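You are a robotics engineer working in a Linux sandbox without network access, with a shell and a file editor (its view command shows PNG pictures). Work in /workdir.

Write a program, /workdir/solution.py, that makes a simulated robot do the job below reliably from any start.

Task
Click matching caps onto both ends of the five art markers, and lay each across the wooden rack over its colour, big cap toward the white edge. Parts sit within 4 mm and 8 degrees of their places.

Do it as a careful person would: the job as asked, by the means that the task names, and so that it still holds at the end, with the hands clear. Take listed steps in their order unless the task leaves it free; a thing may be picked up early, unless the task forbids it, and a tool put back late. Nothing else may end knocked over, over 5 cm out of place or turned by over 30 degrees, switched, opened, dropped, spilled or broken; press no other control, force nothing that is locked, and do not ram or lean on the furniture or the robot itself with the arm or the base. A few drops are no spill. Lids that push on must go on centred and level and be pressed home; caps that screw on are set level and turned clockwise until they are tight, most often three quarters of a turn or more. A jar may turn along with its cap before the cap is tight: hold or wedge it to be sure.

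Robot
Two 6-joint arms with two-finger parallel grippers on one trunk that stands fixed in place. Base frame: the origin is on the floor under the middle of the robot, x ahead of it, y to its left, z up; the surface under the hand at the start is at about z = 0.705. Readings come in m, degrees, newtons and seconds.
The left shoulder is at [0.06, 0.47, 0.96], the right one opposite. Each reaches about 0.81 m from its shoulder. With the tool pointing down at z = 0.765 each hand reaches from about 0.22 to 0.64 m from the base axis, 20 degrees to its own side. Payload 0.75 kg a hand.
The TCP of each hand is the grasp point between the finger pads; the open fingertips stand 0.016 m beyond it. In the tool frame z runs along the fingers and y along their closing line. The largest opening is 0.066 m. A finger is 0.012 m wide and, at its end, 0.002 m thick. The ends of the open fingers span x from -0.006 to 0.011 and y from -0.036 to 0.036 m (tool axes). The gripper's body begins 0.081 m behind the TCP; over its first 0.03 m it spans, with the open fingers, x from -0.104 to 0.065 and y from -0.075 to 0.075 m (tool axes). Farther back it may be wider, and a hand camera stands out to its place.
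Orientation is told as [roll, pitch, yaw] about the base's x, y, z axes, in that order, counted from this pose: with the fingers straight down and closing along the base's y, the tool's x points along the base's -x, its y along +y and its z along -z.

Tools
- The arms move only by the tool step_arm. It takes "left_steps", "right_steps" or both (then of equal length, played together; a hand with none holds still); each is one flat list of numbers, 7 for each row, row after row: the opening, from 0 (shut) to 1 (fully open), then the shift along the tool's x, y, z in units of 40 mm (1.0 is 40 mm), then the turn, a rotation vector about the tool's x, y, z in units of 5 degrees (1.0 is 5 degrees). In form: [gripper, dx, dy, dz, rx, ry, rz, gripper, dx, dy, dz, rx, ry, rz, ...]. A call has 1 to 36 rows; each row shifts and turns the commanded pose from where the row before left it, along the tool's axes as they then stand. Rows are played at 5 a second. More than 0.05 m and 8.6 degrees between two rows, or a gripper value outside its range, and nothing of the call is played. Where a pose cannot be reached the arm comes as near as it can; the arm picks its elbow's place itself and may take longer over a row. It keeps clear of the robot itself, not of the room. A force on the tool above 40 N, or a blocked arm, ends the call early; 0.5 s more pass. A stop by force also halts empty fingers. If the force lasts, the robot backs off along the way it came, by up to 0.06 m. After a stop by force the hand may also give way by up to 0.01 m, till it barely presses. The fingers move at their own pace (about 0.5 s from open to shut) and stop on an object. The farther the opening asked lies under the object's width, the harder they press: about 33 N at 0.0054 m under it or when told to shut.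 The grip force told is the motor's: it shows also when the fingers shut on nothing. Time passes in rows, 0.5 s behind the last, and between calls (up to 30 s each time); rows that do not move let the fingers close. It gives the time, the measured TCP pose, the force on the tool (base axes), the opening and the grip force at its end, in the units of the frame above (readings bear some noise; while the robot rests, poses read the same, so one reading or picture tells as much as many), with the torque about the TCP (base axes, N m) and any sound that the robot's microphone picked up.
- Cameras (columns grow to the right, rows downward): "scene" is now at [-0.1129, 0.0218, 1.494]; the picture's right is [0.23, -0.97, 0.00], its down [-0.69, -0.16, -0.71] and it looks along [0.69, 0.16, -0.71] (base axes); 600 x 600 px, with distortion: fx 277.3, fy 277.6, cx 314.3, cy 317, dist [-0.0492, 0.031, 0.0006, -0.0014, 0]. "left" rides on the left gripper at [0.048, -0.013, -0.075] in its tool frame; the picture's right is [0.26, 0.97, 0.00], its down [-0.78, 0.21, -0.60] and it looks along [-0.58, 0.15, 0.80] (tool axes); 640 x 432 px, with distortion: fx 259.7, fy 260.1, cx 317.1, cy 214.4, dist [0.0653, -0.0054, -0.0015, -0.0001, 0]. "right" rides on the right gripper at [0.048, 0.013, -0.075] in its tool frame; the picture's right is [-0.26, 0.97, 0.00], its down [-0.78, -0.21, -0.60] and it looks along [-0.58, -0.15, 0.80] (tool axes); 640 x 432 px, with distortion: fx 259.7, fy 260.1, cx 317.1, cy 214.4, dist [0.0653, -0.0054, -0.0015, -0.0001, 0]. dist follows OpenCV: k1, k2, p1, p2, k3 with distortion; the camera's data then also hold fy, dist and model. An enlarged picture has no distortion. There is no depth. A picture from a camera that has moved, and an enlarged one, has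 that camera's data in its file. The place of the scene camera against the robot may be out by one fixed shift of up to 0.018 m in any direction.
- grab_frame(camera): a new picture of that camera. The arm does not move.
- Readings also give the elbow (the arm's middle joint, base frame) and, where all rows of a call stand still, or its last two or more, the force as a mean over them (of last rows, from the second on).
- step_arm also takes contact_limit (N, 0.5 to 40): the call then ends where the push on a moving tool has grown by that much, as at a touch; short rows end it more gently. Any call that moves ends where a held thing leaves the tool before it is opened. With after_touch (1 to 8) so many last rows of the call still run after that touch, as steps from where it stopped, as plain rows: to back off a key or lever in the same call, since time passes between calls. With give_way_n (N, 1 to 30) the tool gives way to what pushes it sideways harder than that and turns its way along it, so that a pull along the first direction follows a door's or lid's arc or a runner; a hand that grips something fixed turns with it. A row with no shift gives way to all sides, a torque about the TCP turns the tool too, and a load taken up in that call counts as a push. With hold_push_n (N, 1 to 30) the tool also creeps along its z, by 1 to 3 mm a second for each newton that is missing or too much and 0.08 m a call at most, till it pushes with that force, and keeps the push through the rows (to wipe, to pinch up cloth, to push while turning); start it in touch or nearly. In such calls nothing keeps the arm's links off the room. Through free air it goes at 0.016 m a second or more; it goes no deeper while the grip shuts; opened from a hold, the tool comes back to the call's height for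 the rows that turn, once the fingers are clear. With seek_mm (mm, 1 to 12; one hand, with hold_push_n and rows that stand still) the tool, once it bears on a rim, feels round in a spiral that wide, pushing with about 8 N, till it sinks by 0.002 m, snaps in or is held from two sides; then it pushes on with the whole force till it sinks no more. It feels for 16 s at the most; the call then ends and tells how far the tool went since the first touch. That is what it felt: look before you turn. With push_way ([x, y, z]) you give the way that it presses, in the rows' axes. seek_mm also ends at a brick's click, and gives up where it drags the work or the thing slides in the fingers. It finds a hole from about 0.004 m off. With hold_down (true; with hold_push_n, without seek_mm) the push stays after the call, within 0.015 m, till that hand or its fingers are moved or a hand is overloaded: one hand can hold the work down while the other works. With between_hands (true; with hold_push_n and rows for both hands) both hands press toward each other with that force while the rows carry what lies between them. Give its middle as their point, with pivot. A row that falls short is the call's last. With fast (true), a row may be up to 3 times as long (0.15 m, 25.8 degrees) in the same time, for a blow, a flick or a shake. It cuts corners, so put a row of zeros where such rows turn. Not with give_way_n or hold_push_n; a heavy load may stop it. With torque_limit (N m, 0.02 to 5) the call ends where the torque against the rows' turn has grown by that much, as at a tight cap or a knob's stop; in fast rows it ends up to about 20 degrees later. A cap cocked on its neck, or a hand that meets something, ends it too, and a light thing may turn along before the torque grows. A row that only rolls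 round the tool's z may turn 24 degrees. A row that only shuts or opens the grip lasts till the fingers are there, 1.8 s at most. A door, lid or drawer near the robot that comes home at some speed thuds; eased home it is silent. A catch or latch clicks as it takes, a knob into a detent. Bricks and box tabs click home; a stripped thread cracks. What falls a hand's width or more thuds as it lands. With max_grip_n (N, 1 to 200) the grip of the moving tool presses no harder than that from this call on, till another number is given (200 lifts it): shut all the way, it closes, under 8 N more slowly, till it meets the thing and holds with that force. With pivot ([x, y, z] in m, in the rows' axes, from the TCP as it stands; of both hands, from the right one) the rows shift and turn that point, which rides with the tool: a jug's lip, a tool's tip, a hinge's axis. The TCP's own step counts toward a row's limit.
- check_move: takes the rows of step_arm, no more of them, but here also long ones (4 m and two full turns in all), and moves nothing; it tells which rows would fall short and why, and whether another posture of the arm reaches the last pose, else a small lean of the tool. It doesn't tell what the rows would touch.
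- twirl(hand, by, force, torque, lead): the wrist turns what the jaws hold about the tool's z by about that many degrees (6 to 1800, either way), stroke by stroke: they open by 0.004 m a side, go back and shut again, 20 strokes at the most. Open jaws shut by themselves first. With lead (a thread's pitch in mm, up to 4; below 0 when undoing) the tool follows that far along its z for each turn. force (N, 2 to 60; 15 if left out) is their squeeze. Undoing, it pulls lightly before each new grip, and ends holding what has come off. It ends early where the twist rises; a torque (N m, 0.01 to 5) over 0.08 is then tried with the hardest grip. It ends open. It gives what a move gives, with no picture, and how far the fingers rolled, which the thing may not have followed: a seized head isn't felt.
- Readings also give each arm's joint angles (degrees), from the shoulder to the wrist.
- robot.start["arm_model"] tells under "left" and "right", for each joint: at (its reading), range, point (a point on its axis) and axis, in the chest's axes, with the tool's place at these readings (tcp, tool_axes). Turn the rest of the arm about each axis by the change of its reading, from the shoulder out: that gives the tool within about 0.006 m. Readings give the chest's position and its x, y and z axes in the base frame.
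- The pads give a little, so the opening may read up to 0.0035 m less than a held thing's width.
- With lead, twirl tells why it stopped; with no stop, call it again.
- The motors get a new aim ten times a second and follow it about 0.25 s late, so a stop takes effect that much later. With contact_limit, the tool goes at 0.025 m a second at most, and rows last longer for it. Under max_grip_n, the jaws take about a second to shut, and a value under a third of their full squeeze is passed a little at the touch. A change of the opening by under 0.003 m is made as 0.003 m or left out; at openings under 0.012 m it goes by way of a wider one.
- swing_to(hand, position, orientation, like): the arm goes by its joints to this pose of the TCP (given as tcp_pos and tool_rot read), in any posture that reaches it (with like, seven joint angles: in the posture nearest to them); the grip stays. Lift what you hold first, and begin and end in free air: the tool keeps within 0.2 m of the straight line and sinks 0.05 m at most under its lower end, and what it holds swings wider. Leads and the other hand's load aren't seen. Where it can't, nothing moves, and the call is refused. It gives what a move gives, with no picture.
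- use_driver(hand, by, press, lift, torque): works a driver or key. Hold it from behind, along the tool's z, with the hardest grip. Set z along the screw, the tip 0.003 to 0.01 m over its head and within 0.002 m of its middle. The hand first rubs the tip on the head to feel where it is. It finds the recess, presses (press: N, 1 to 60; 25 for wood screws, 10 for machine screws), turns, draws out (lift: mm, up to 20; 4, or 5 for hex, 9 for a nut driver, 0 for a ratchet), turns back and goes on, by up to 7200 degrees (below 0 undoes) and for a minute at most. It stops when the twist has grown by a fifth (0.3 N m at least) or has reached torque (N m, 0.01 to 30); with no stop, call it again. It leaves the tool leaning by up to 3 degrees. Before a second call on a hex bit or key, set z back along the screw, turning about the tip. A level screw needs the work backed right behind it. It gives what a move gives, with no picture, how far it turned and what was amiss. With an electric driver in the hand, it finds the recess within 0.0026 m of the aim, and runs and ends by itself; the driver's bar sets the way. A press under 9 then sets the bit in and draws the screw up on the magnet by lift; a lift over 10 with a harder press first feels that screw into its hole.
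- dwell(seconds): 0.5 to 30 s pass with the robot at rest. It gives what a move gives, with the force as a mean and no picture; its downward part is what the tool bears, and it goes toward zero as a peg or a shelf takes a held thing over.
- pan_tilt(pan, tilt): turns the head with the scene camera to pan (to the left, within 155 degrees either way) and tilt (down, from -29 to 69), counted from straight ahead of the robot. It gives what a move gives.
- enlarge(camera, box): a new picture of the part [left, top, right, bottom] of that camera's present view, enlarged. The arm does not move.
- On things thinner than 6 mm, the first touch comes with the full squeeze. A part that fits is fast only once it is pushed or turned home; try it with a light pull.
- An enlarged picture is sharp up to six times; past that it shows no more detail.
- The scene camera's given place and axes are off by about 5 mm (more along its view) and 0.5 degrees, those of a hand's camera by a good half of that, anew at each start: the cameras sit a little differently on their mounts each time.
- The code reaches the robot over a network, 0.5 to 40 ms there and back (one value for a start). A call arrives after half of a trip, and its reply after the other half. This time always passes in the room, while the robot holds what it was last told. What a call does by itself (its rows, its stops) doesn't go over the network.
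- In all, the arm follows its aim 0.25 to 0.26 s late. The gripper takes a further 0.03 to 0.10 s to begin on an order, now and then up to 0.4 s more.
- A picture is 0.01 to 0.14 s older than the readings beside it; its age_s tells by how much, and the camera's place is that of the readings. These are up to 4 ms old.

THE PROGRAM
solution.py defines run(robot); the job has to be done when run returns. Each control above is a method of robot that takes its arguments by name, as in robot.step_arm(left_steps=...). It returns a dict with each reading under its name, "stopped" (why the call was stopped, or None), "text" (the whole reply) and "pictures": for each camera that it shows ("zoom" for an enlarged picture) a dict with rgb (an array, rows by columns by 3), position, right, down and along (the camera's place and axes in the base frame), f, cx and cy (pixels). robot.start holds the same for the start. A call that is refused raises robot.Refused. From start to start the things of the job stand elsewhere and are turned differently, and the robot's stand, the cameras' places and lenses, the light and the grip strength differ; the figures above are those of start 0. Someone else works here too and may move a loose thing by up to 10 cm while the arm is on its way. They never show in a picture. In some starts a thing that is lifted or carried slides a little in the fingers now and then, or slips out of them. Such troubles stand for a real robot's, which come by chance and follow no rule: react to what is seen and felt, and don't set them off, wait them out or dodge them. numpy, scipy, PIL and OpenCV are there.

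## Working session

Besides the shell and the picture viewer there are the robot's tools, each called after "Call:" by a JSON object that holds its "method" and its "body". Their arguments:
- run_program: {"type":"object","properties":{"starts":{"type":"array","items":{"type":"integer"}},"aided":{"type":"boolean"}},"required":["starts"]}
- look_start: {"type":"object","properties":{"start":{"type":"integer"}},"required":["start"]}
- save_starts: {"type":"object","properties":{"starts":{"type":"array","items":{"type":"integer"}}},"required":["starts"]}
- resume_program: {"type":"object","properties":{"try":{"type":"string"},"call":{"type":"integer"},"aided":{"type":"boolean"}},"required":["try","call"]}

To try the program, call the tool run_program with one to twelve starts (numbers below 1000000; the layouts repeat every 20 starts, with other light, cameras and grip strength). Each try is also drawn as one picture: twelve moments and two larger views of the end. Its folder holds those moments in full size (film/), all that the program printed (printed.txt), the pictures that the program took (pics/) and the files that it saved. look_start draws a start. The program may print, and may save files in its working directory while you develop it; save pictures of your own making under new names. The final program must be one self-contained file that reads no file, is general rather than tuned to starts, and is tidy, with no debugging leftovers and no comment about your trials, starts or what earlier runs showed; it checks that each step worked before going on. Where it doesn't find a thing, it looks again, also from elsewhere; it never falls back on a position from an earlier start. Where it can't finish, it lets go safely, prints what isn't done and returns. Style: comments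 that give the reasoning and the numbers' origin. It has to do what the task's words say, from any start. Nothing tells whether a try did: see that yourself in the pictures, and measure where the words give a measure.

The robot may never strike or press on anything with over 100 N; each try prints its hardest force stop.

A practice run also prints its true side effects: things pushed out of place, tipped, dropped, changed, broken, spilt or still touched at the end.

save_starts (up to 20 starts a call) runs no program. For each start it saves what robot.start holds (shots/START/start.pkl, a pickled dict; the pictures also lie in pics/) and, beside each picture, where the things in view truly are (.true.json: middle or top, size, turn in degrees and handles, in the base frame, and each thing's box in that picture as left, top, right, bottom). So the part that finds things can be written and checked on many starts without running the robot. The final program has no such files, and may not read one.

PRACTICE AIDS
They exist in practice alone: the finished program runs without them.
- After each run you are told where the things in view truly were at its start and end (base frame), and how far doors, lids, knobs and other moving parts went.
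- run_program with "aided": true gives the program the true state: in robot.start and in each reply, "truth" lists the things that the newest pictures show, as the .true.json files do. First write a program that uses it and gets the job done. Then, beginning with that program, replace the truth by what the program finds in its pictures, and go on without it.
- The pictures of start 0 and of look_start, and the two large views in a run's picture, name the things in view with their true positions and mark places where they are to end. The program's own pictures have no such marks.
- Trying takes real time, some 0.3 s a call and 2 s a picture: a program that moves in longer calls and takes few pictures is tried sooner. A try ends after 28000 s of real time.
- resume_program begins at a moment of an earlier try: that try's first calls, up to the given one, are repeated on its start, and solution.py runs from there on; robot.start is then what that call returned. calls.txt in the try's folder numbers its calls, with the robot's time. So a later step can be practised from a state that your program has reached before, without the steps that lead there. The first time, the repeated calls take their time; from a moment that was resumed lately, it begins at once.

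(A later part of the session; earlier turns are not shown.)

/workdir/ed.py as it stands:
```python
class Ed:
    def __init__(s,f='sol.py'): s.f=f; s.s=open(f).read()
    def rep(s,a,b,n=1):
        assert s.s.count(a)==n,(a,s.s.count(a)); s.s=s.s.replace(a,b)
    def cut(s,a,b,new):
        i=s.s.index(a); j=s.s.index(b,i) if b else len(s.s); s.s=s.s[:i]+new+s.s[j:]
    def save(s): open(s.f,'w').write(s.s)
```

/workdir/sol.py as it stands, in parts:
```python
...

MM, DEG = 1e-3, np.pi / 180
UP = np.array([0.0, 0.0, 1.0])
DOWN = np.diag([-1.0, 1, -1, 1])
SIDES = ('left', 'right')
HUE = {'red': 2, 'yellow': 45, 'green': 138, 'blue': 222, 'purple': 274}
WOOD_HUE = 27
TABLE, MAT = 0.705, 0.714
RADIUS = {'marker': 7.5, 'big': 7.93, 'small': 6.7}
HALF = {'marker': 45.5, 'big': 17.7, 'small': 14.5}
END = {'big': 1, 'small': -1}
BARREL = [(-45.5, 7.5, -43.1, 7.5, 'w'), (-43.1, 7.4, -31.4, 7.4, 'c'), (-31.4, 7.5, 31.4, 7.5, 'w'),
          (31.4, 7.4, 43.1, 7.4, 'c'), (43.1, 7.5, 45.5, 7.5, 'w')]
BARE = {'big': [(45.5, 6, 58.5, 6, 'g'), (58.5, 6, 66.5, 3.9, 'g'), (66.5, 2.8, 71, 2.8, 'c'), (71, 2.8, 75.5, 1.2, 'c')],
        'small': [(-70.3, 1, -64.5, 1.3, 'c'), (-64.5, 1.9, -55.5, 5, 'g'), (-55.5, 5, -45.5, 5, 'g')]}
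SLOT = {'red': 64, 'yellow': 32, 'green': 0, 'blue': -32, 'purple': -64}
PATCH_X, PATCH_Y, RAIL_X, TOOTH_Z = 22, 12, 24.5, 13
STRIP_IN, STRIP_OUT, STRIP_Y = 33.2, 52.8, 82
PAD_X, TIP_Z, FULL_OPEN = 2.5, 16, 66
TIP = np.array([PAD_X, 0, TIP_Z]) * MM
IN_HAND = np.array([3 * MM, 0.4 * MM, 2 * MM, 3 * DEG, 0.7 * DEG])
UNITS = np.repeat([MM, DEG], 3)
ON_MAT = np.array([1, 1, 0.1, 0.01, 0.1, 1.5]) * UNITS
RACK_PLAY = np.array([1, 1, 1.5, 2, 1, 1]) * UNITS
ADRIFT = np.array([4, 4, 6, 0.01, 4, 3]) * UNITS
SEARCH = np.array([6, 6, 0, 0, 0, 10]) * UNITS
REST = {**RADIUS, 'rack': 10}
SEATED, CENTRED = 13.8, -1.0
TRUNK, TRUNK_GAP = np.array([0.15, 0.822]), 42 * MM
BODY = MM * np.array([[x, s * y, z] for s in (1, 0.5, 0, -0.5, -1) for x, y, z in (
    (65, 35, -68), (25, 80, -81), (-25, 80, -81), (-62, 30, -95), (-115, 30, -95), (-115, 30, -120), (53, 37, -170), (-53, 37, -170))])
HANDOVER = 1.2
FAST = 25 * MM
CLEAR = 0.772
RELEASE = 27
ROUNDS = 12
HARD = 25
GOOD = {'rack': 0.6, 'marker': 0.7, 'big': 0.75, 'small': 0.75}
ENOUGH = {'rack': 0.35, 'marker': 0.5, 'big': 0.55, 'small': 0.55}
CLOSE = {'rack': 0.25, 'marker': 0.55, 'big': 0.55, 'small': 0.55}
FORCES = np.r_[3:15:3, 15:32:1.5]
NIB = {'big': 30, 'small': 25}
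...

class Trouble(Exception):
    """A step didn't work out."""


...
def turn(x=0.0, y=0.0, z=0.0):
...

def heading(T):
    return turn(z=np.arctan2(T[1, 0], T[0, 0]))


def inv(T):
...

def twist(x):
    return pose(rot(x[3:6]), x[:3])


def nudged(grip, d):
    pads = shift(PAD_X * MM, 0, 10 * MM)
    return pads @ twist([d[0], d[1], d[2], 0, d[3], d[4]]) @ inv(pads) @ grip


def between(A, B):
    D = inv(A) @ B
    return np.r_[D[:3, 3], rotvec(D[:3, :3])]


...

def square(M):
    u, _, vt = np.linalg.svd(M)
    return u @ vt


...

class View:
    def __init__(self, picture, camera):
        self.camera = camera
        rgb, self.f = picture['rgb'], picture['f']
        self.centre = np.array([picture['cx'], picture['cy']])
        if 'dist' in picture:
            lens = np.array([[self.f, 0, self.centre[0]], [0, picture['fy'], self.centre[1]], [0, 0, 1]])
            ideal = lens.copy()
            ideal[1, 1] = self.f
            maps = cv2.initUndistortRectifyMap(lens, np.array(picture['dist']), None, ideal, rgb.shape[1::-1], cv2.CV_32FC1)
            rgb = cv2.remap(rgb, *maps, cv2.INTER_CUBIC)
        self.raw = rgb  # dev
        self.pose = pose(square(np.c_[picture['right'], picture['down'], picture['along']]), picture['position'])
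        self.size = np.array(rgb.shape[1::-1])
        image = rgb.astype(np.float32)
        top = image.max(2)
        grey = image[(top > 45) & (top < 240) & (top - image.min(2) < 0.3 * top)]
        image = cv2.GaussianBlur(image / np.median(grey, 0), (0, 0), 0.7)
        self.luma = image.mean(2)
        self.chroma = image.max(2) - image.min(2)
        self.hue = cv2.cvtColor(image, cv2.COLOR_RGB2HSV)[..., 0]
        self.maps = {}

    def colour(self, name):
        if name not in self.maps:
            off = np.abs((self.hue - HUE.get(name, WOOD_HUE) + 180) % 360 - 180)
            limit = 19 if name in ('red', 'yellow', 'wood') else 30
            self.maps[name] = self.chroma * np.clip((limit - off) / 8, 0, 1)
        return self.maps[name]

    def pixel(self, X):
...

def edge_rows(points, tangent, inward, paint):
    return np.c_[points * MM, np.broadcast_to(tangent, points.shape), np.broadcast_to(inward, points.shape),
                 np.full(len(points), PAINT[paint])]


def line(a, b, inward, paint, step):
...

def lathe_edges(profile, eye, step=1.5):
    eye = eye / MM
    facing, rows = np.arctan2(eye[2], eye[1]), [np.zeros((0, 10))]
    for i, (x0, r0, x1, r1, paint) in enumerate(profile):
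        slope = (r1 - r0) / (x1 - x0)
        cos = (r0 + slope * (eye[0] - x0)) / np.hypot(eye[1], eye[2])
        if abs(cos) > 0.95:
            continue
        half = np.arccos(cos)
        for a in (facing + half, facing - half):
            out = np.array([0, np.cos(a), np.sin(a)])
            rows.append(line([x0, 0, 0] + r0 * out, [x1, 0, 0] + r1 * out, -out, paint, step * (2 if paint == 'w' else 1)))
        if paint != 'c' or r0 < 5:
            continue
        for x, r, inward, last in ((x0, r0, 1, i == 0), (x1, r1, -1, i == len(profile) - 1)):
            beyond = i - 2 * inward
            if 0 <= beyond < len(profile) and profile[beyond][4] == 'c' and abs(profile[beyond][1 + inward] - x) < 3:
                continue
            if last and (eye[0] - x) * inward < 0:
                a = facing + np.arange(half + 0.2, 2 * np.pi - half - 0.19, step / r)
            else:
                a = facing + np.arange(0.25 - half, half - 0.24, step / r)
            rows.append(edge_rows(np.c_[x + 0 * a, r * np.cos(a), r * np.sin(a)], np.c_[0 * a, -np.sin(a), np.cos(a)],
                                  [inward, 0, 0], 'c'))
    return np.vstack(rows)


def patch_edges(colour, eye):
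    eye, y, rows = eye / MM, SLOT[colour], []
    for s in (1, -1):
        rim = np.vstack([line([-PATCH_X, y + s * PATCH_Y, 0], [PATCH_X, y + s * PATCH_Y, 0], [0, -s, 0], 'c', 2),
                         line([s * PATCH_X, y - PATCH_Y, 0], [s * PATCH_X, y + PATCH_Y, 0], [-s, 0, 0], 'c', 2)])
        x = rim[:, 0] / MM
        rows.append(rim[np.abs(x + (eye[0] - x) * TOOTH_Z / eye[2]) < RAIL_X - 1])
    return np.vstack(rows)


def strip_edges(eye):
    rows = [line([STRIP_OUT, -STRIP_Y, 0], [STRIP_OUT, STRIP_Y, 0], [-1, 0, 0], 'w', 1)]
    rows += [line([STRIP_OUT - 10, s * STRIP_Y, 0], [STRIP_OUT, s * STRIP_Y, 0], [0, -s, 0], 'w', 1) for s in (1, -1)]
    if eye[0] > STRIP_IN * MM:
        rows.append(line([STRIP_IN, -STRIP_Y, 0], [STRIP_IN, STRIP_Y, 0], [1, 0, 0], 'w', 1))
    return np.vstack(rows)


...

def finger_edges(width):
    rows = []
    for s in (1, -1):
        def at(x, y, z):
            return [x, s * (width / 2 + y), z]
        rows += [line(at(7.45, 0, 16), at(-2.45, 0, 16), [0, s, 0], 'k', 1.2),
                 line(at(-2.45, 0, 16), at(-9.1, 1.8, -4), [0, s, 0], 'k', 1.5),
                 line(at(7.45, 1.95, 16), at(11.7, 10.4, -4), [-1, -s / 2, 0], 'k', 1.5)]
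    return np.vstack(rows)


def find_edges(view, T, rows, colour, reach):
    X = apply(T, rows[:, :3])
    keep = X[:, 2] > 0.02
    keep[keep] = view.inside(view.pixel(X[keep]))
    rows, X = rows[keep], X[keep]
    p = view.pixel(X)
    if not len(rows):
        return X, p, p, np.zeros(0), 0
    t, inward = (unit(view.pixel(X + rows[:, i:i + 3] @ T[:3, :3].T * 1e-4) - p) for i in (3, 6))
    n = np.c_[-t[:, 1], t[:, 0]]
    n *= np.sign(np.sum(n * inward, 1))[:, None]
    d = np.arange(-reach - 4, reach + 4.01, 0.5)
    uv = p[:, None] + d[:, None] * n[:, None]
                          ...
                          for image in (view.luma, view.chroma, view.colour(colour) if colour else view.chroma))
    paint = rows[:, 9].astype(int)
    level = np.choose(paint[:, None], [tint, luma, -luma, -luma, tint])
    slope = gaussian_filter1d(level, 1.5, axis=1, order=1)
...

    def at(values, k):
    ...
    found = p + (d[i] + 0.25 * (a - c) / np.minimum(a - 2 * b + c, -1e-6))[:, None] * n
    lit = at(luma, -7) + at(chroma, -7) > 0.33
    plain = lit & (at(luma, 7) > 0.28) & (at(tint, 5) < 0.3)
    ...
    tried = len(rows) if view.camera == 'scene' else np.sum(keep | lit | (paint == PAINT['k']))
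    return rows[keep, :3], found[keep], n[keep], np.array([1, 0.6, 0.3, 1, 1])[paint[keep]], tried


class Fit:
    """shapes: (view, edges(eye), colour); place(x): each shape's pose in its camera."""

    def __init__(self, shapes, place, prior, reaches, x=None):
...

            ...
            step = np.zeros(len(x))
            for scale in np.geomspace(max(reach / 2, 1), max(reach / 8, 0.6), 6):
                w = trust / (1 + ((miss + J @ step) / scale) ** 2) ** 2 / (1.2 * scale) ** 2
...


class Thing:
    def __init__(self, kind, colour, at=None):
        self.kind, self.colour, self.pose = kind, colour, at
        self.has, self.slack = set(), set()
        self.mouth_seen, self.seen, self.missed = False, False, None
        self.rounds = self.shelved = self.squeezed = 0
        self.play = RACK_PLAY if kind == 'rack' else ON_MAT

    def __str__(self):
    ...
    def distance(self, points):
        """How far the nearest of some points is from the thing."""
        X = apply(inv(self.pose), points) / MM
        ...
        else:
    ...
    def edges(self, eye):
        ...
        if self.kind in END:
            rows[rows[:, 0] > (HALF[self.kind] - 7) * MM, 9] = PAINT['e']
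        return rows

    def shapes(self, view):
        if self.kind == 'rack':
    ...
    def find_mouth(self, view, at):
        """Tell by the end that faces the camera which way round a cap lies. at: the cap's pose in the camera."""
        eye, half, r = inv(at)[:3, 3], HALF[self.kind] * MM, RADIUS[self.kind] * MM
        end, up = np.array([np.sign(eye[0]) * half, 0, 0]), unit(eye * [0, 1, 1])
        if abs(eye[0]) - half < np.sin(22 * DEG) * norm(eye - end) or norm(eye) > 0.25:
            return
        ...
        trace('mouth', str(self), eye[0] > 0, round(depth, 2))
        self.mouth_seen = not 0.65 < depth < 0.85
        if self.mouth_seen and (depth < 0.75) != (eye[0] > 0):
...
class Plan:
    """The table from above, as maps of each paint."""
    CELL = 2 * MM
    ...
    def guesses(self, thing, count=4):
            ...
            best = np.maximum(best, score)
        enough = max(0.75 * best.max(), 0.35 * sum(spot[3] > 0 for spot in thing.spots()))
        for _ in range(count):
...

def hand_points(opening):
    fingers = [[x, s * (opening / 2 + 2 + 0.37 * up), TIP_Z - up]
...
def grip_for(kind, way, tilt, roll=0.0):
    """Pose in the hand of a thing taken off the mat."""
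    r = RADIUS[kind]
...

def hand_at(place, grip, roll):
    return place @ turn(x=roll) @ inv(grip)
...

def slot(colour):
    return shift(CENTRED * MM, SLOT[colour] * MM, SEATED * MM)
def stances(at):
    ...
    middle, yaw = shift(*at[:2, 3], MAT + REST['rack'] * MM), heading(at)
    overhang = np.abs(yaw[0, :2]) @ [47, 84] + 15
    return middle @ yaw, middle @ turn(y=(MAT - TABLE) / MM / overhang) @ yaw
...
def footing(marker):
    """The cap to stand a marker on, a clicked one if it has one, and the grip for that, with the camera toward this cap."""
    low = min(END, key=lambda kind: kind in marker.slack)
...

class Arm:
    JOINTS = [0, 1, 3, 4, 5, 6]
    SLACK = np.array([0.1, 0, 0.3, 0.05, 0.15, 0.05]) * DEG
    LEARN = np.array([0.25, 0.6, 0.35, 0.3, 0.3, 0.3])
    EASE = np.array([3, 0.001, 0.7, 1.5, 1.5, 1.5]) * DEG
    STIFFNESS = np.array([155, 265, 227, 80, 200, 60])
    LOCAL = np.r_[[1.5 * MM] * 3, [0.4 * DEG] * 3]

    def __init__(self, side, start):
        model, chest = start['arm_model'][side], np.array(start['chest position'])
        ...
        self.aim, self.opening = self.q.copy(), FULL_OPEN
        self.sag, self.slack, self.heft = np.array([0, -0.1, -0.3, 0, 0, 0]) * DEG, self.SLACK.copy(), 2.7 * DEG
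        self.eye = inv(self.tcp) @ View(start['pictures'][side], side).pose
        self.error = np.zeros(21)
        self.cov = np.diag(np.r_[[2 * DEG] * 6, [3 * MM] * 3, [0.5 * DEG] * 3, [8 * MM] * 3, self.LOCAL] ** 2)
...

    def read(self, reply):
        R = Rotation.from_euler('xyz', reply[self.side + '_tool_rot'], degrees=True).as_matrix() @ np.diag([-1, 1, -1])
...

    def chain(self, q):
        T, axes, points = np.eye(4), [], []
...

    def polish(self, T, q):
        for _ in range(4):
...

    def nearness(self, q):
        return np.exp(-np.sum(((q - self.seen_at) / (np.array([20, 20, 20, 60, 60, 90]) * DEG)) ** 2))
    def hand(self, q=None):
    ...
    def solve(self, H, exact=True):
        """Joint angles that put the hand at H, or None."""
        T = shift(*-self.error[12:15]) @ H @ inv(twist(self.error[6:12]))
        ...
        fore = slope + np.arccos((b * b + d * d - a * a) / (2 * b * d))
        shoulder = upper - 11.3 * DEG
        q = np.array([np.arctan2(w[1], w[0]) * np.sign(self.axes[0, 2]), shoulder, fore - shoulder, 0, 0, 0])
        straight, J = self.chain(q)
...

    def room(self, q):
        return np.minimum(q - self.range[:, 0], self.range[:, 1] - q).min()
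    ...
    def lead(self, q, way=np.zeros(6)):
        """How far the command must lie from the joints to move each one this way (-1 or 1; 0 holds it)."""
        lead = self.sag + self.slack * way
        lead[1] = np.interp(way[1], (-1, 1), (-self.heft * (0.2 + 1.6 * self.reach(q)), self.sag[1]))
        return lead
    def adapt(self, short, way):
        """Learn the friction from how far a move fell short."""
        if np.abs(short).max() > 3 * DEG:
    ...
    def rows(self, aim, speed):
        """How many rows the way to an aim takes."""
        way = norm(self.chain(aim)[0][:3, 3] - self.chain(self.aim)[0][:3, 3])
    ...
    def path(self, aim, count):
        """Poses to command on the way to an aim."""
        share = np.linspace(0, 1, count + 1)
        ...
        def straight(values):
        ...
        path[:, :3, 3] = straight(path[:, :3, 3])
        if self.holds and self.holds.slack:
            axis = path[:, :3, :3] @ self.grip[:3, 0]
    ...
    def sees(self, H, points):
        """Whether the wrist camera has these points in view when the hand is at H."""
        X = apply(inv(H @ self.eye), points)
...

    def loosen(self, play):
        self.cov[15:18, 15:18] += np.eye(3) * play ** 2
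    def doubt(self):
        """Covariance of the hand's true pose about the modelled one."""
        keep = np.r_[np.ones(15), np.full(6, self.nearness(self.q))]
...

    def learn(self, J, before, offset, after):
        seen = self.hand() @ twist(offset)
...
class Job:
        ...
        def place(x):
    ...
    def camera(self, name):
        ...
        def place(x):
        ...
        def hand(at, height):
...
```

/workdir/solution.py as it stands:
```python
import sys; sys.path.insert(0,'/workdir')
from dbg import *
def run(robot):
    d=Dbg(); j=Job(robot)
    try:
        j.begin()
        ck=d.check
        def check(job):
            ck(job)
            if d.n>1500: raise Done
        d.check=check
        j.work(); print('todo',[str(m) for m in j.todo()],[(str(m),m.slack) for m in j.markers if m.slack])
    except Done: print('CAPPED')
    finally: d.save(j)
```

```bash
cd /workdir && cat > c1.py <<'E'
from ed import Ed
e=Ed()
def doc(sig,text,n=1):
    """put a docstring under a def/class line"""
    ind=' '*(len(sig)-len(sig.lstrip())+4)
    body=('\n'+ind).join(text.split('\n'))
    e.rep(sig+'\n',f'{sig}\n{ind}"""{body}"""\n',n)
def note(line,text):
    """put a comment over the (unique) line that starts so"""
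    assert e.s.count('\n'+line)==1,(line,e.s.count('\n'+line))
    ind=' '*(len(line)-len(line.lstrip()))
    e.s=e.s.replace('\n'+line,'\n'+''.join(f'{ind}# {t}\n' for t in text.split('\n'))+line)
def redoc(old,text):
    i=e.s.index('"""'+old); assert e.s.count('"""'+old)==1,old
    j=e.s.index('"""',i+3)+3; ind=' '*(i-e.s.rindex('\n',0,i)-1)
    e.s=e.s[:i]+'"""'+('\n'+ind).join(text.split('\n'))+'"""'+e.s[j:]
E
cat > c2.py <<'E'
from c1 import *
e.s='''"""Click both caps onto each of five art markers, and lay the markers across the rack over their colours.

The left hand holds a marker by its barrel, the right hand brings its caps, and the two push them home in the air.
A cap that slides in the fingers before it clicks is pressed home with the marker standing upright on the mat.

The hands lie millimetres and degrees from where they are read, while a cap has only a millimetre or so of play on
its nib. So every close step is measured: outlines of the parts are fitted to the edges in pictures, and each fit also
refines a model of the arm's errors. After each marker, and after anything that goes wrong, the table is surveyed
and the work goes on from what is there.

Poses are 4 x 4 matrices in metres, in the base frame as the head camera sees it. Sizes of parts are in millimetres.
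A marker's x axis points to its big end, a cap's out of its mouth, and the rack's to its white edge.
"""
'''+e.s
e.cut("MM, DEG = 1e-3","class Trouble",'''MM, DEG = 1e-3, np.pi / 180
UNITS = np.repeat([MM, DEG], 3)
UP = np.array([0.0, 0.0, 1.0])
SIDES = ('left', 'right')

# The markers and caps, as measured in pictures of them. Hues are in degrees, with the picture's greys made neutral.
HUE = {'red': 2, 'yellow': 45, 'green': 138, 'blue': 222, 'purple': 274}
RADIUS = {'marker': 7.5, 'big': 7.93, 'small': 6.7}
HALF = {'marker': 45.5, 'big': 17.7, 'small': 14.5}  # half the length of the barrel and of each cap
END = {'big': 1, 'small': -1}
NIB = {'big': 30, 'small': 25}  # how far each nib stands out of the barrel
GUIDE = {'big': 11, 'small': 8}  # from this gap on, the straight part of the nib's holder guides the cap
# Outlines are pieces (x0, radius at x0, x1, radius at x1, paint). The paints are the part's own colour, white, grey,
# the gripper's black, and the own colour at a cap's open end.
PAINT = {'c': 0, 'w': 1, 'g': 2, 'k': 3, 'e': 4}
BARREL = [(-45.5, 7.5, -43.1, 7.5, 'w'), (-43.1, 7.4, -31.4, 7.4, 'c'), (-31.4, 7.5, 31.4, 7.5, 'w'),
          (31.4, 7.4, 43.1, 7.4, 'c'), (43.1, 7.5, 45.5, 7.5, 'w')]
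BARE = {'big': [(45.5, 6, 58.5, 6, 'g'), (58.5, 6, 66.5, 3.9, 'g'), (66.5, 2.8, 71, 2.8, 'c'), (71, 2.8, 75.5, 1.2, 'c')],
        'small': [(-70.3, 1, -64.5, 1.3, 'c'), (-64.5, 1.9, -55.5, 5, 'g'), (-55.5, 5, -45.5, 5, 'g')]}

# The rack, measured likewise. Its origin is in the middle of its colour patches, and its slots lie along y.
WOOD_HUE = 27
SLOT = {'red': 64, 'yellow': 32, 'green': 0, 'blue': -32, 'purple': -64}
PATCH_X, PATCH_Y, RAIL_X, TOOTH_Z = 22, 12, 24.5, 13  # half a patch; the notched rails' inner faces and their height
STRIP_IN, STRIP_OUT, STRIP_Y = 33.2, 52.8, 82  # the white edge
SEATED = 13.8  # height of a marker's axis in its notches
CENTRED = -1.0  # the big cap is the longer one: this lies between centring the barrel and centring the whole marker
TABLE, MAT = 0.705, 0.714  # heights of the table, as the task gives it, and of the 9 mm mat that the parts lie on
REST = {**RADIUS, 'rack': 10}  # height of each thing's origin over the mat

# The gripper, from the robot's description. BODY outlines its body, its camera and the wrist, in the tool frame.
DOWN = np.diag([-1.0, 1, -1, 1])  # the tool at no roll, pitch or yaw
PAD_X, TIP_Z, FULL_OPEN = 2.5, 16, 66  # the middle of the fingers' ends; their largest opening
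TIP = np.array([PAD_X, 0, TIP_Z]) * MM
BODY = MM * np.array([[x, s * y, z] for s in (1, 0.5, 0, -0.5, -1) for x, y, z in (
    (65, 35, -68), (25, 80, -81), (-25, 80, -81), (-62, 30, -95), (-115, 30, -95), (-115, 30, -120), (53, 37, -170), (-53, 37, -170))])
TRUNK, TRUNK_GAP = np.array([0.15, 0.822]), 42 * MM  # x and z of the trunk's front edge, and how far the robot keeps off it

# How far a fit may take a thing from where it is believed to be: one standard deviation of each shift and turn.
IN_HAND = np.array([3 * MM, 0.4 * MM, 2 * MM, 3 * DEG, 0.7 * DEG])  # it slides and pivots along the pads, but not across them
ON_MAT = np.array([1, 1, 0.1, 0.01, 0.1, 1.5]) * UNITS  # the mat gives height and tilt
RACK_PLAY = np.array([1, 1, 1.5, 2, 1, 1]) * UNITS  # the rack may stand with one edge off the mat
ADRIFT = np.array([4, 4, 6, 0.01, 4, 3]) * UNITS  # what has fallen or been moved may lie on something else
SEARCH = np.array([6, 6, 0, 0, 0, 10]) * UNITS  # a guess from the plan of the table

# Shares of a thing's outline that a fit must find: to end the search at once, to count as seen at all, and in a wrist
# view, where the fingers cover part of it. Shadows and print hide some edges of any thing, and most of the rack's.
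GOOD = {'rack': 0.6, 'marker': 0.7, 'big': 0.75, 'small': 0.75}
ENOUGH = {'rack': 0.35, 'marker': 0.5, 'big': 0.55, 'small': 0.55}
CLOSE = {'rack': 0.25, 'marker': 0.55, 'big': 0.55, 'small': 0.55}

FAST = 25 * MM  # a row of travel: half of what is allowed, as the soft arms trail their aim
CLEAR = 0.772  # travel height of the lowest point of a hand: 25 mm over the markers on the rack
RELEASE = 27  # opening for letting go: it frees a barrel by 6 mm a side and fits between its neighbours on the rack
FORCES = np.r_[3:15:3, 15:32:1.5]  # newtons, step by step: push fits take up to about 25, and at 40 the robot stops
HARD = 25  # strain (see Job.strain) of a pose that isn't worth trying
HANDOVER = 1.2  # strain counted for carrying a marker by a cap, which holds it less well than its barrel does
ROUNDS = 12  # fresh starts that one marker may take, the detours of laying it down and taking it anew included


''')
# geometry
doc("def heading(T):","The turn about the vertical that points x where a pose's x points.")
doc("def twist(x):","The pose of a shift and a rotation vector.")
doc("def nudged(grip, d):","A grip after the thing has shifted by d[:3] and pivoted by d[3:] about the place where the pads press on it.")
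doc("def between(A, B):","The shift and rotation vector that lead from A to B, in A's axes.")
doc("def square(M):","The rotation nearest to a matrix of rounded readings.")
# pictures
doc("class View:","A picture without distortion, as maps of brightness, colourfulness and hue.")
note("        image = rgb.astype(np.float32)","Light and colour cast differ, so all is measured against the picture's greys: mostly the mat, which becomes 1.")
doc("    def colour(self, name):","How strongly each pixel shows a colour. Red, wood and yellow lie close together and get narrower bands.")
doc("def edge_rows(points, tangent, inward, paint):","Edge points as rows of: place, direction of the edge, direction into the paint, paint.")
doc("def lathe_edges(profile, eye, step=1.5):","The edges that an eye sees of a part turned about x: its two sides, and the rims of its coloured pieces.")
note("        cos = (r0 + slope","The sides are where the sight lines graze the piece; seen nearly end on, it has none.")
note("            beyond = i - 2 * inward","The thin white ring between a band and a cap blurs the rims on both its sides.")
note("            if last and (eye[0]","Of an end that faces the eye, the far half of the rim stands out; of any other rim, the near half.")
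doc("def patch_edges(colour, eye):","The outline of one colour patch, less what the rails hide.")
doc("def strip_edges(eye):","The outline of the white edge. Its inner side is hidden from behind the rail.")
doc("def finger_edges(width):","The edges of the two fingertips that the wrist camera sees, in the tool frame, as measured in its pictures.")
doc("def find_edges(view, T, rows, colour, reach):","""Look for each edge point of a thing at T in the camera, across the edge and up to reach pixels away.
Gives the points found, their pixels, normals and weights, and the number of points that could have been found.""")
note("    paint = rows[:, 9].astype(int)","The edge is the steepest rise into the paint, near ones preferred; a parabola gives the fraction of a pixel.")
note("    lit = at(luma, -7)","An edge counts if the right paint lies inside it, and outside it neither that paint nor the black gripper,\nwhose own outline would be taken for the thing's. The gripper is under a third as bright as the mat.")
note("    return rows[keep, :3], found[keep]","White and grey edges shift with shading and shadows, so they weigh less than coloured ones.")
redoc("shapes: (view, edges(eye), colour)","""Fit outlines to pictures, looking for their edges within ever fewer pixels (reaches).
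shapes: (view, edges(eye), colour); place(x): each shape's pose in its camera; prior: deviations or covariance of x.
Gives x with its covariance, and for each shape how many edge points were tried and how many of them hit.""")
note("            for scale in np.geomspace(","Gauss-Newton with Geman-McClure weights, narrowed step by step, so that wrong edges drop out.")
doc("class Thing:","The rack, a marker or a cap, with what is known of it.")
e.rep("""        self.has, self.slack = set(), set()
        self.mouth_seen, self.seen, self.missed = False, False, None
        self.rounds = self.shelved = self.squeezed = 0
        self.play = RACK_PLAY if kind == 'rack' else ON_MAT
""","""        self.has = set()  # the caps on a marker, or the colours on the rack
        self.slack = set()  # those of the caps that are on but haven't clicked
        self.seen, self.mouth_seen = False, False
        self.missed = None  # where a wrist camera last looked for it in vain
        self.rounds = self.shelved = self.squeezed = 0  # tries so far
        self.play = RACK_PLAY if kind == 'rack' else ON_MAT
""")
redoc("How far the nearest of some points","How far the nearest of some points is from the thing. The rack is taken as a board and two rails.")
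note("            rows[rows[:, 0] > (HALF[self.kind] - 7)","The fingers leave the last 7 mm free, so there an edge counts against a dark background too.")
doc("    def shapes(self, view):","The thing's outlines for a Fit.")
redoc("Tell by the end that faces","""Tell by the end that faces the camera which way round a cap lies. at: the cap's pose in the camera.
An open end is darker in its upper half, where the eye looks deep into the cap, than lower down and at its rim.""")
note("        if abs(eye[0]) - half < np.sin(22","From too far or too much from the side, the end's face is only a few pixels high.")
note("        self.mouth_seen = not 0.65","A closed end is evenly lit and gives about 1, an open one a half or less; in between, look again.")
redoc("The table from above","The table from above, as far as the arms reach, as maps from 0 to 1 of each paint.")
note("        enough = max(0.75 * best.max()","Guesses must come near the best one and show a third of their spots; the edge fit then judges them.")
# arms
doc("def hand_points(opening):","Points on the gripper, in the tool frame. The fingers widen and thicken with the height over their tips.")
redoc("Pose in the hand of a thing taken off","""Pose in the hand of a thing taken off the mat, with the camera toward its x axis or away from it (way).
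The hand tilts along the thing and rolls about it, and its lowest fingertip corner stays 0.8 mm over the mat.""")
doc("def hand_at(place, grip, roll):","The hand's pose when what it holds lies at a place. A round thing leaves the roll about its axis free.")
doc("def slot(colour):","A marker's place, in the rack's frame.")
note("    overhang = np.abs(yaw[0, :2])","Tipped, it slopes by the mat's thickness over about half its extent along the base's x.")
redoc("The cap to stand a marker on","""The cap to stand a marker on, a clicked one if it has one, and the grip for that.
With the camera toward this cap and 25 degrees of tilt, the gripper clears both the rack and the other hand.""")
e.rep("""class Arm:
    JOINTS = [0, 1, 3, 4, 5, 6]
    SLACK = np.array([0.1, 0, 0.3, 0.05, 0.15, 0.05]) * DEG
    LEARN = np.array([0.25, 0.6, 0.35, 0.3, 0.3, 0.3])
    EASE = np.array([3, 0.001, 0.7, 1.5, 1.5, 1.5]) * DEG
    STIFFNESS = np.array([155, 265, 227, 80, 200, 60])
    LOCAL = np.r_[[1.5 * MM] * 3, [0.4 * DEG] * 3]
""",'''class Arm:
    """One arm. q: its joints as read; aim: as commanded; hand(): where the tool truly is, by the errors learnt so far."""
    JOINTS = [0, 1, 3, 4, 5, 6]  # the third of the seven readings never moves
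    SLACK = np.array([0.1, 0, 0.3, 0.05, 0.15, 0.05]) * DEG  # how far friction holds each joint behind its aim, as measured
    LEARN = np.array([0.25, 0.6, 0.35, 0.3, 0.3, 0.3])  # the share of a shortfall that goes into the next command
    EASE = np.array([3, 0.001, 0.7, 1.5, 1.5, 1.5]) * DEG  # each joint's part in fine moves: none for the sticky shoulder
    STIFFNESS = np.array([155, 265, 227, 80, 200, 60])  # N m a radian, from the joints' lag against the force readings
    LOCAL = np.r_[[1.5 * MM] * 3, [0.4 * DEG] * 3]  # the part of the hand's error that holds only near one posture
''')
note("        self.sag, self.slack, self.heft =","sag: each joint's standing lead; heft: the shoulder's lead for lifting. adapt() refines all three.")
e.rep("        self.eye = inv(self.tcp) @ View(start['pictures'][side], side).pose\n","        self.eye = inv(self.tcp) @ View(start['pictures'][side], side).pose  # the camera in the tool frame\n")
note("        self.error = np.zeros(21)","Errors of the six joints, of the tool on the wrist, of the arm against the head camera, and the local ones.\nTheir spreads follow the robot's description: some millimetres and degrees, and up to 18 mm for the head.")
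doc("    def read(self, reply):","Take in a reply. The tool's pose is told more finely than the joint angles, so it refines them.")
doc("    def chain(self, q):","The tool's pose as the robot would read it at these joint angles, and its Jacobian.")
doc("    def polish(self, T, q):","Newton steps from nearly right joint angles to those at which the tool reads as T.")
doc("    def nearness(self, q):","How much of the local error, seen in one posture, still holds in this one.")
redoc("Joint angles that put the hand at H","""Joint angles that put the hand at H, or None: the arm's triangle gives the wrist's place, Euler angles the rest.
Without exact, it is a few millimetres off, which will do for planning.""")
e.rep("        shoulder = upper - 11.3 * DEG\n","        shoulder = upper - 11.3 * DEG  # the upper arm is cranked by this angle in the arm's model\n")
doc("    def room(self, q):","How far the joints are from the nearest end of their ranges.")
note("        lead[1] = np.interp(","The shoulder comes down freely, but lifting takes degrees of lead, and more the farther the arm reaches out.")
redoc("Learn the friction from how far","Learn the friction from how far a move fell short, unless it fell so short that something was in the way.")
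redoc("How many rows the way","How many rows the way to an aim takes. A loose cap is swung at half the pace, lest it fly off.")
redoc("Poses to command on the way","""Poses to command on the way to an aim: the tool turns as evenly moving joints would turn it, but goes straight.
On the way, no part of the hand dips, or nears the trunk, more than it does at the ends.""")
note("        if self.holds and self.holds.slack:","Nor does a marker with a loose cap tilt more than it does at the ends.")
redoc("Whether the wrist camera has","Whether the wrist camera has these points in view, a tenth inside its borders, when the hand is at H.")
doc("    def loosen(self, play):","Let the next picture shift the hand by about this much more, whatever earlier ones have told.")
redoc("Covariance of the hand's true pose","The Jacobian of the hand's pose by the errors, and that pose's covariance. Local errors fade as the arm moves.")
doc("    def learn(self, J, before, offset, after):","Kalman update of the errors from a fit that moved the hand by an offset and narrowed its covariance.")
e.save()
E
cat > same.py <<'E'
import ast,sys
def load(f):
    t=ast.parse(open(f).read())
    for n in ast.walk(t):
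        if isinstance(n,(ast.Module,ast.FunctionDef,ast.ClassDef)) and ast.get_docstring(n) is not None and len(n.body)>1: n.body=n.body[1:]
    out={}
    for n in t.body:
        if isinstance(n,ast.ClassDef):
            for m in n.body: out[n.name+'.'+getattr(m,'name',ast.unparse(m)[:25])]=ast.unparse(m)
        else: out[getattr(n,'name',ast.unparse(n)[:40])]=ast.unparse(n)
    return out
a,b=load(sys.argv[1]),load(sys.argv[2])
import difflib
for k in sorted(set(a)|set(b)):
    if a.get(k)!=b.get(k):
        print('##',k); print('\n'.join(l[:170] for l in difflib.unified_diff(a.get(k,'').splitlines(),b.get(k,'').splitlines(),n=0,lineterm='') if l[0] in '+-' and l[:3] not in('+++','---')))
E
python3 c2.py && python3 same.py old/sol_e15.py sol.py; grep -h " mouth " runs/0{28,29,33,34}*/out.txt | awk '{print $NF}' | sort -n | uniq -c | awk '{printf "%s:%s ",$2,$1}'
```

```text
## CENTRED = -1.0
+CENTRED = -1.0
## SEATED = 13.8
+SEATED = 13.8
## SEATED, CENTRED = (13.8, -1.0)
-SEATED, CENTRED = (13.8, -1.0)
## Thing.__init__
-    self.has, self.slack = (set(), set())
-    self.mouth_seen, self.seen, self.missed = (False, False, None)
+    self.has = set()
+    self.slack = set()
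+    self.seen, self.mouth_seen = (False, False)
+    self.missed = None
0.05:1 0.08:1 0.09:1 0.11:2 0.13:1 0.14:2 0.15:1 0.18:1 0.2:1 0.21:1 0.22:2 0.23:1 0.26:1 0.27:1 0.28:2 0.29:2 0.3:1 0.32:6 0.33:1 0.35:1 0.37:1 0.38:2 0.39:1 0.41:1 0.42:2 0.43:2 0.44:1 0.45:1 0.46:2 0.48:3 0.49:2 0.5:1 0.51:3 0.53:1 0.54:1 0.55:1 0.56:1 0.58:1 0.62:1 0.64:1 0.83:1 0.85:1 0.87:1 0.91:1 0.93:1 0.94:1 0.95:1 0.97:1 0.99:3 1.0:4 1.01:2 1.03:2 1.04:1 1.05:1 1.06:1 1.07:1 1.08:1 1.09:1 1.11:1 1.12:2 1.13:1 1.14:1 1.16:1 1.17:3 1.18:1 1.19:7 1.2:1 1.21:2 1.22:4 1.23:7 1.24:4 1.25:5 1.26:4 1.27:3 1.28:5 1.29:2 1.3:6 1.31:4 1.32:4 1.33:1 1.34:6 1.35:5 1.36:3 1.37:1 1.38:2 1.39:1 1.4:1 1.41:1 1.42:4 1.43:5 1.44:2 1.45:1 1.48:1 1.49:1 1.5:1 1.52:1 
```

```bash
cd /workdir && ls && wc -l sol.py && cat c1.py | head -80 && cat build.py && cat same.py
```

```text
__pycache__
a.txt
armerr.pkl
b.txt
ba.py
ba0.pkl
build.py
c1.py
c2.py
cf.py
cs.py
dbg.py
dev.py
ds.py
e1.py
e10.py
e11.py
e12.py
e13.py
e14.py
e15.py
e2.py
e3.py
e4.py
e5.py
e6.py
e7.py
e8.py
e9.py
ed.py
ev.py
exp1.py
exp13.py
fing.py
fr.npy
fr.py
fr2.py
gq.py
lc.py
lg.sh
lq.py
m.png
m2.png
mkres.py
mont.py
mouth.pkl
old
pb.py
pc.py
pics
pl2.py
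plot.py
ps.py
pt.py
q0.txt
q12.txt
q5.txt
q7.txt
reach.py
rk.py
rs.py
runs
same.py
sc.py
shots
sol.py
solution.py
start0
stub.py
stub_fault.py
stub_slack.py
sv.py
sv2.py
sv3.py
t1.py
t2.py
t3.py
tab.py
tj.py
tk.py
tm.py
tmp
tp.py
tq.py
ts.py
tt.py
tv.py
vis.py
ws.py
1696 sol.py
from ed import Ed
e=Ed()
def doc(sig,text,n=1):
    """put a docstring under a def/class line"""
    ind=' '*(len(sig)-len(sig.lstrip())+4)
    body=('\n'+ind).join(text.split('\n'))
    e.rep(sig+'\n',f'{sig}\n{ind}"""{body}"""\n',n)
def note(line,text):
    """put a comment over the (unique) line that starts so"""
    assert e.s.count('\n'+line)==1,(line,e.s.count('\n'+line))
    ind=' '*(len(line)-len(line.lstrip()))
    e.s=e.s.replace('\n'+line,'\n'+''.join(f'{ind}# {t}\n' for t in text.split('\n'))+line)
def redoc(old,text):
    i=e.s.index('"""'+old); assert e.s.count('"""'+old)==1,old
    j=e.s.index('"""',i+3)+3; ind=' '*(i-e.s.rindex('\n',0,i)-1)
    e.s=e.s[:i]+'"""'+('\n'+ind).join(text.split('\n'))+'"""'+e.s[j:]
"""Writes solution.py: sol.py without its trace lines."""
import re,sys
s=open('sol.py').read()
s=s.replace("def trace(*a, **k):\n    pass\n\n\n","")
s=''.join(l for l in s.splitlines(True) if not l.strip().startswith('trace(') and not l.rstrip().endswith('# dev'))
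assert 'trace(' not in s.replace('np.trace(','')
compile(s,'solution.py','exec')
open(sys.argv[1] if len(sys.argv)>1 else 'solution.py','w').write(s)
import ast,sys
def load(f):
    t=ast.parse(open(f).read())
    for n in ast.walk(t):
        if isinstance(n,(ast.Module,ast.FunctionDef,ast.ClassDef)) and ast.get_docstring(n) is not None and len(n.body)>1: n.body=n.body[1:]
    out={}
    for n in t.body:
        if isinstance(n,ast.ClassDef):
            for m in n.body: out[n.name+'.'+getattr(m,'name',ast.unparse(m)[:25])]=ast.unparse(m)
        else: out[getattr(n,'name',ast.unparse(n)[:40])]=ast.unparse(n)
    return out
a,b=load(sys.argv[1]),load(sys.argv[2])
import difflib
for k in sorted(set(a)|set(b)):
    if a.get(k)!=b.get(k):
        print('##',k); print('\n'.join(l[:170] for l in difflib.unified_diff(a.get(k,'').splitlines(),b.get(k,'').splitlines(),n=0,lineterm='') if l[0] in '+-' and l[:3] not in('+++','---')))
```

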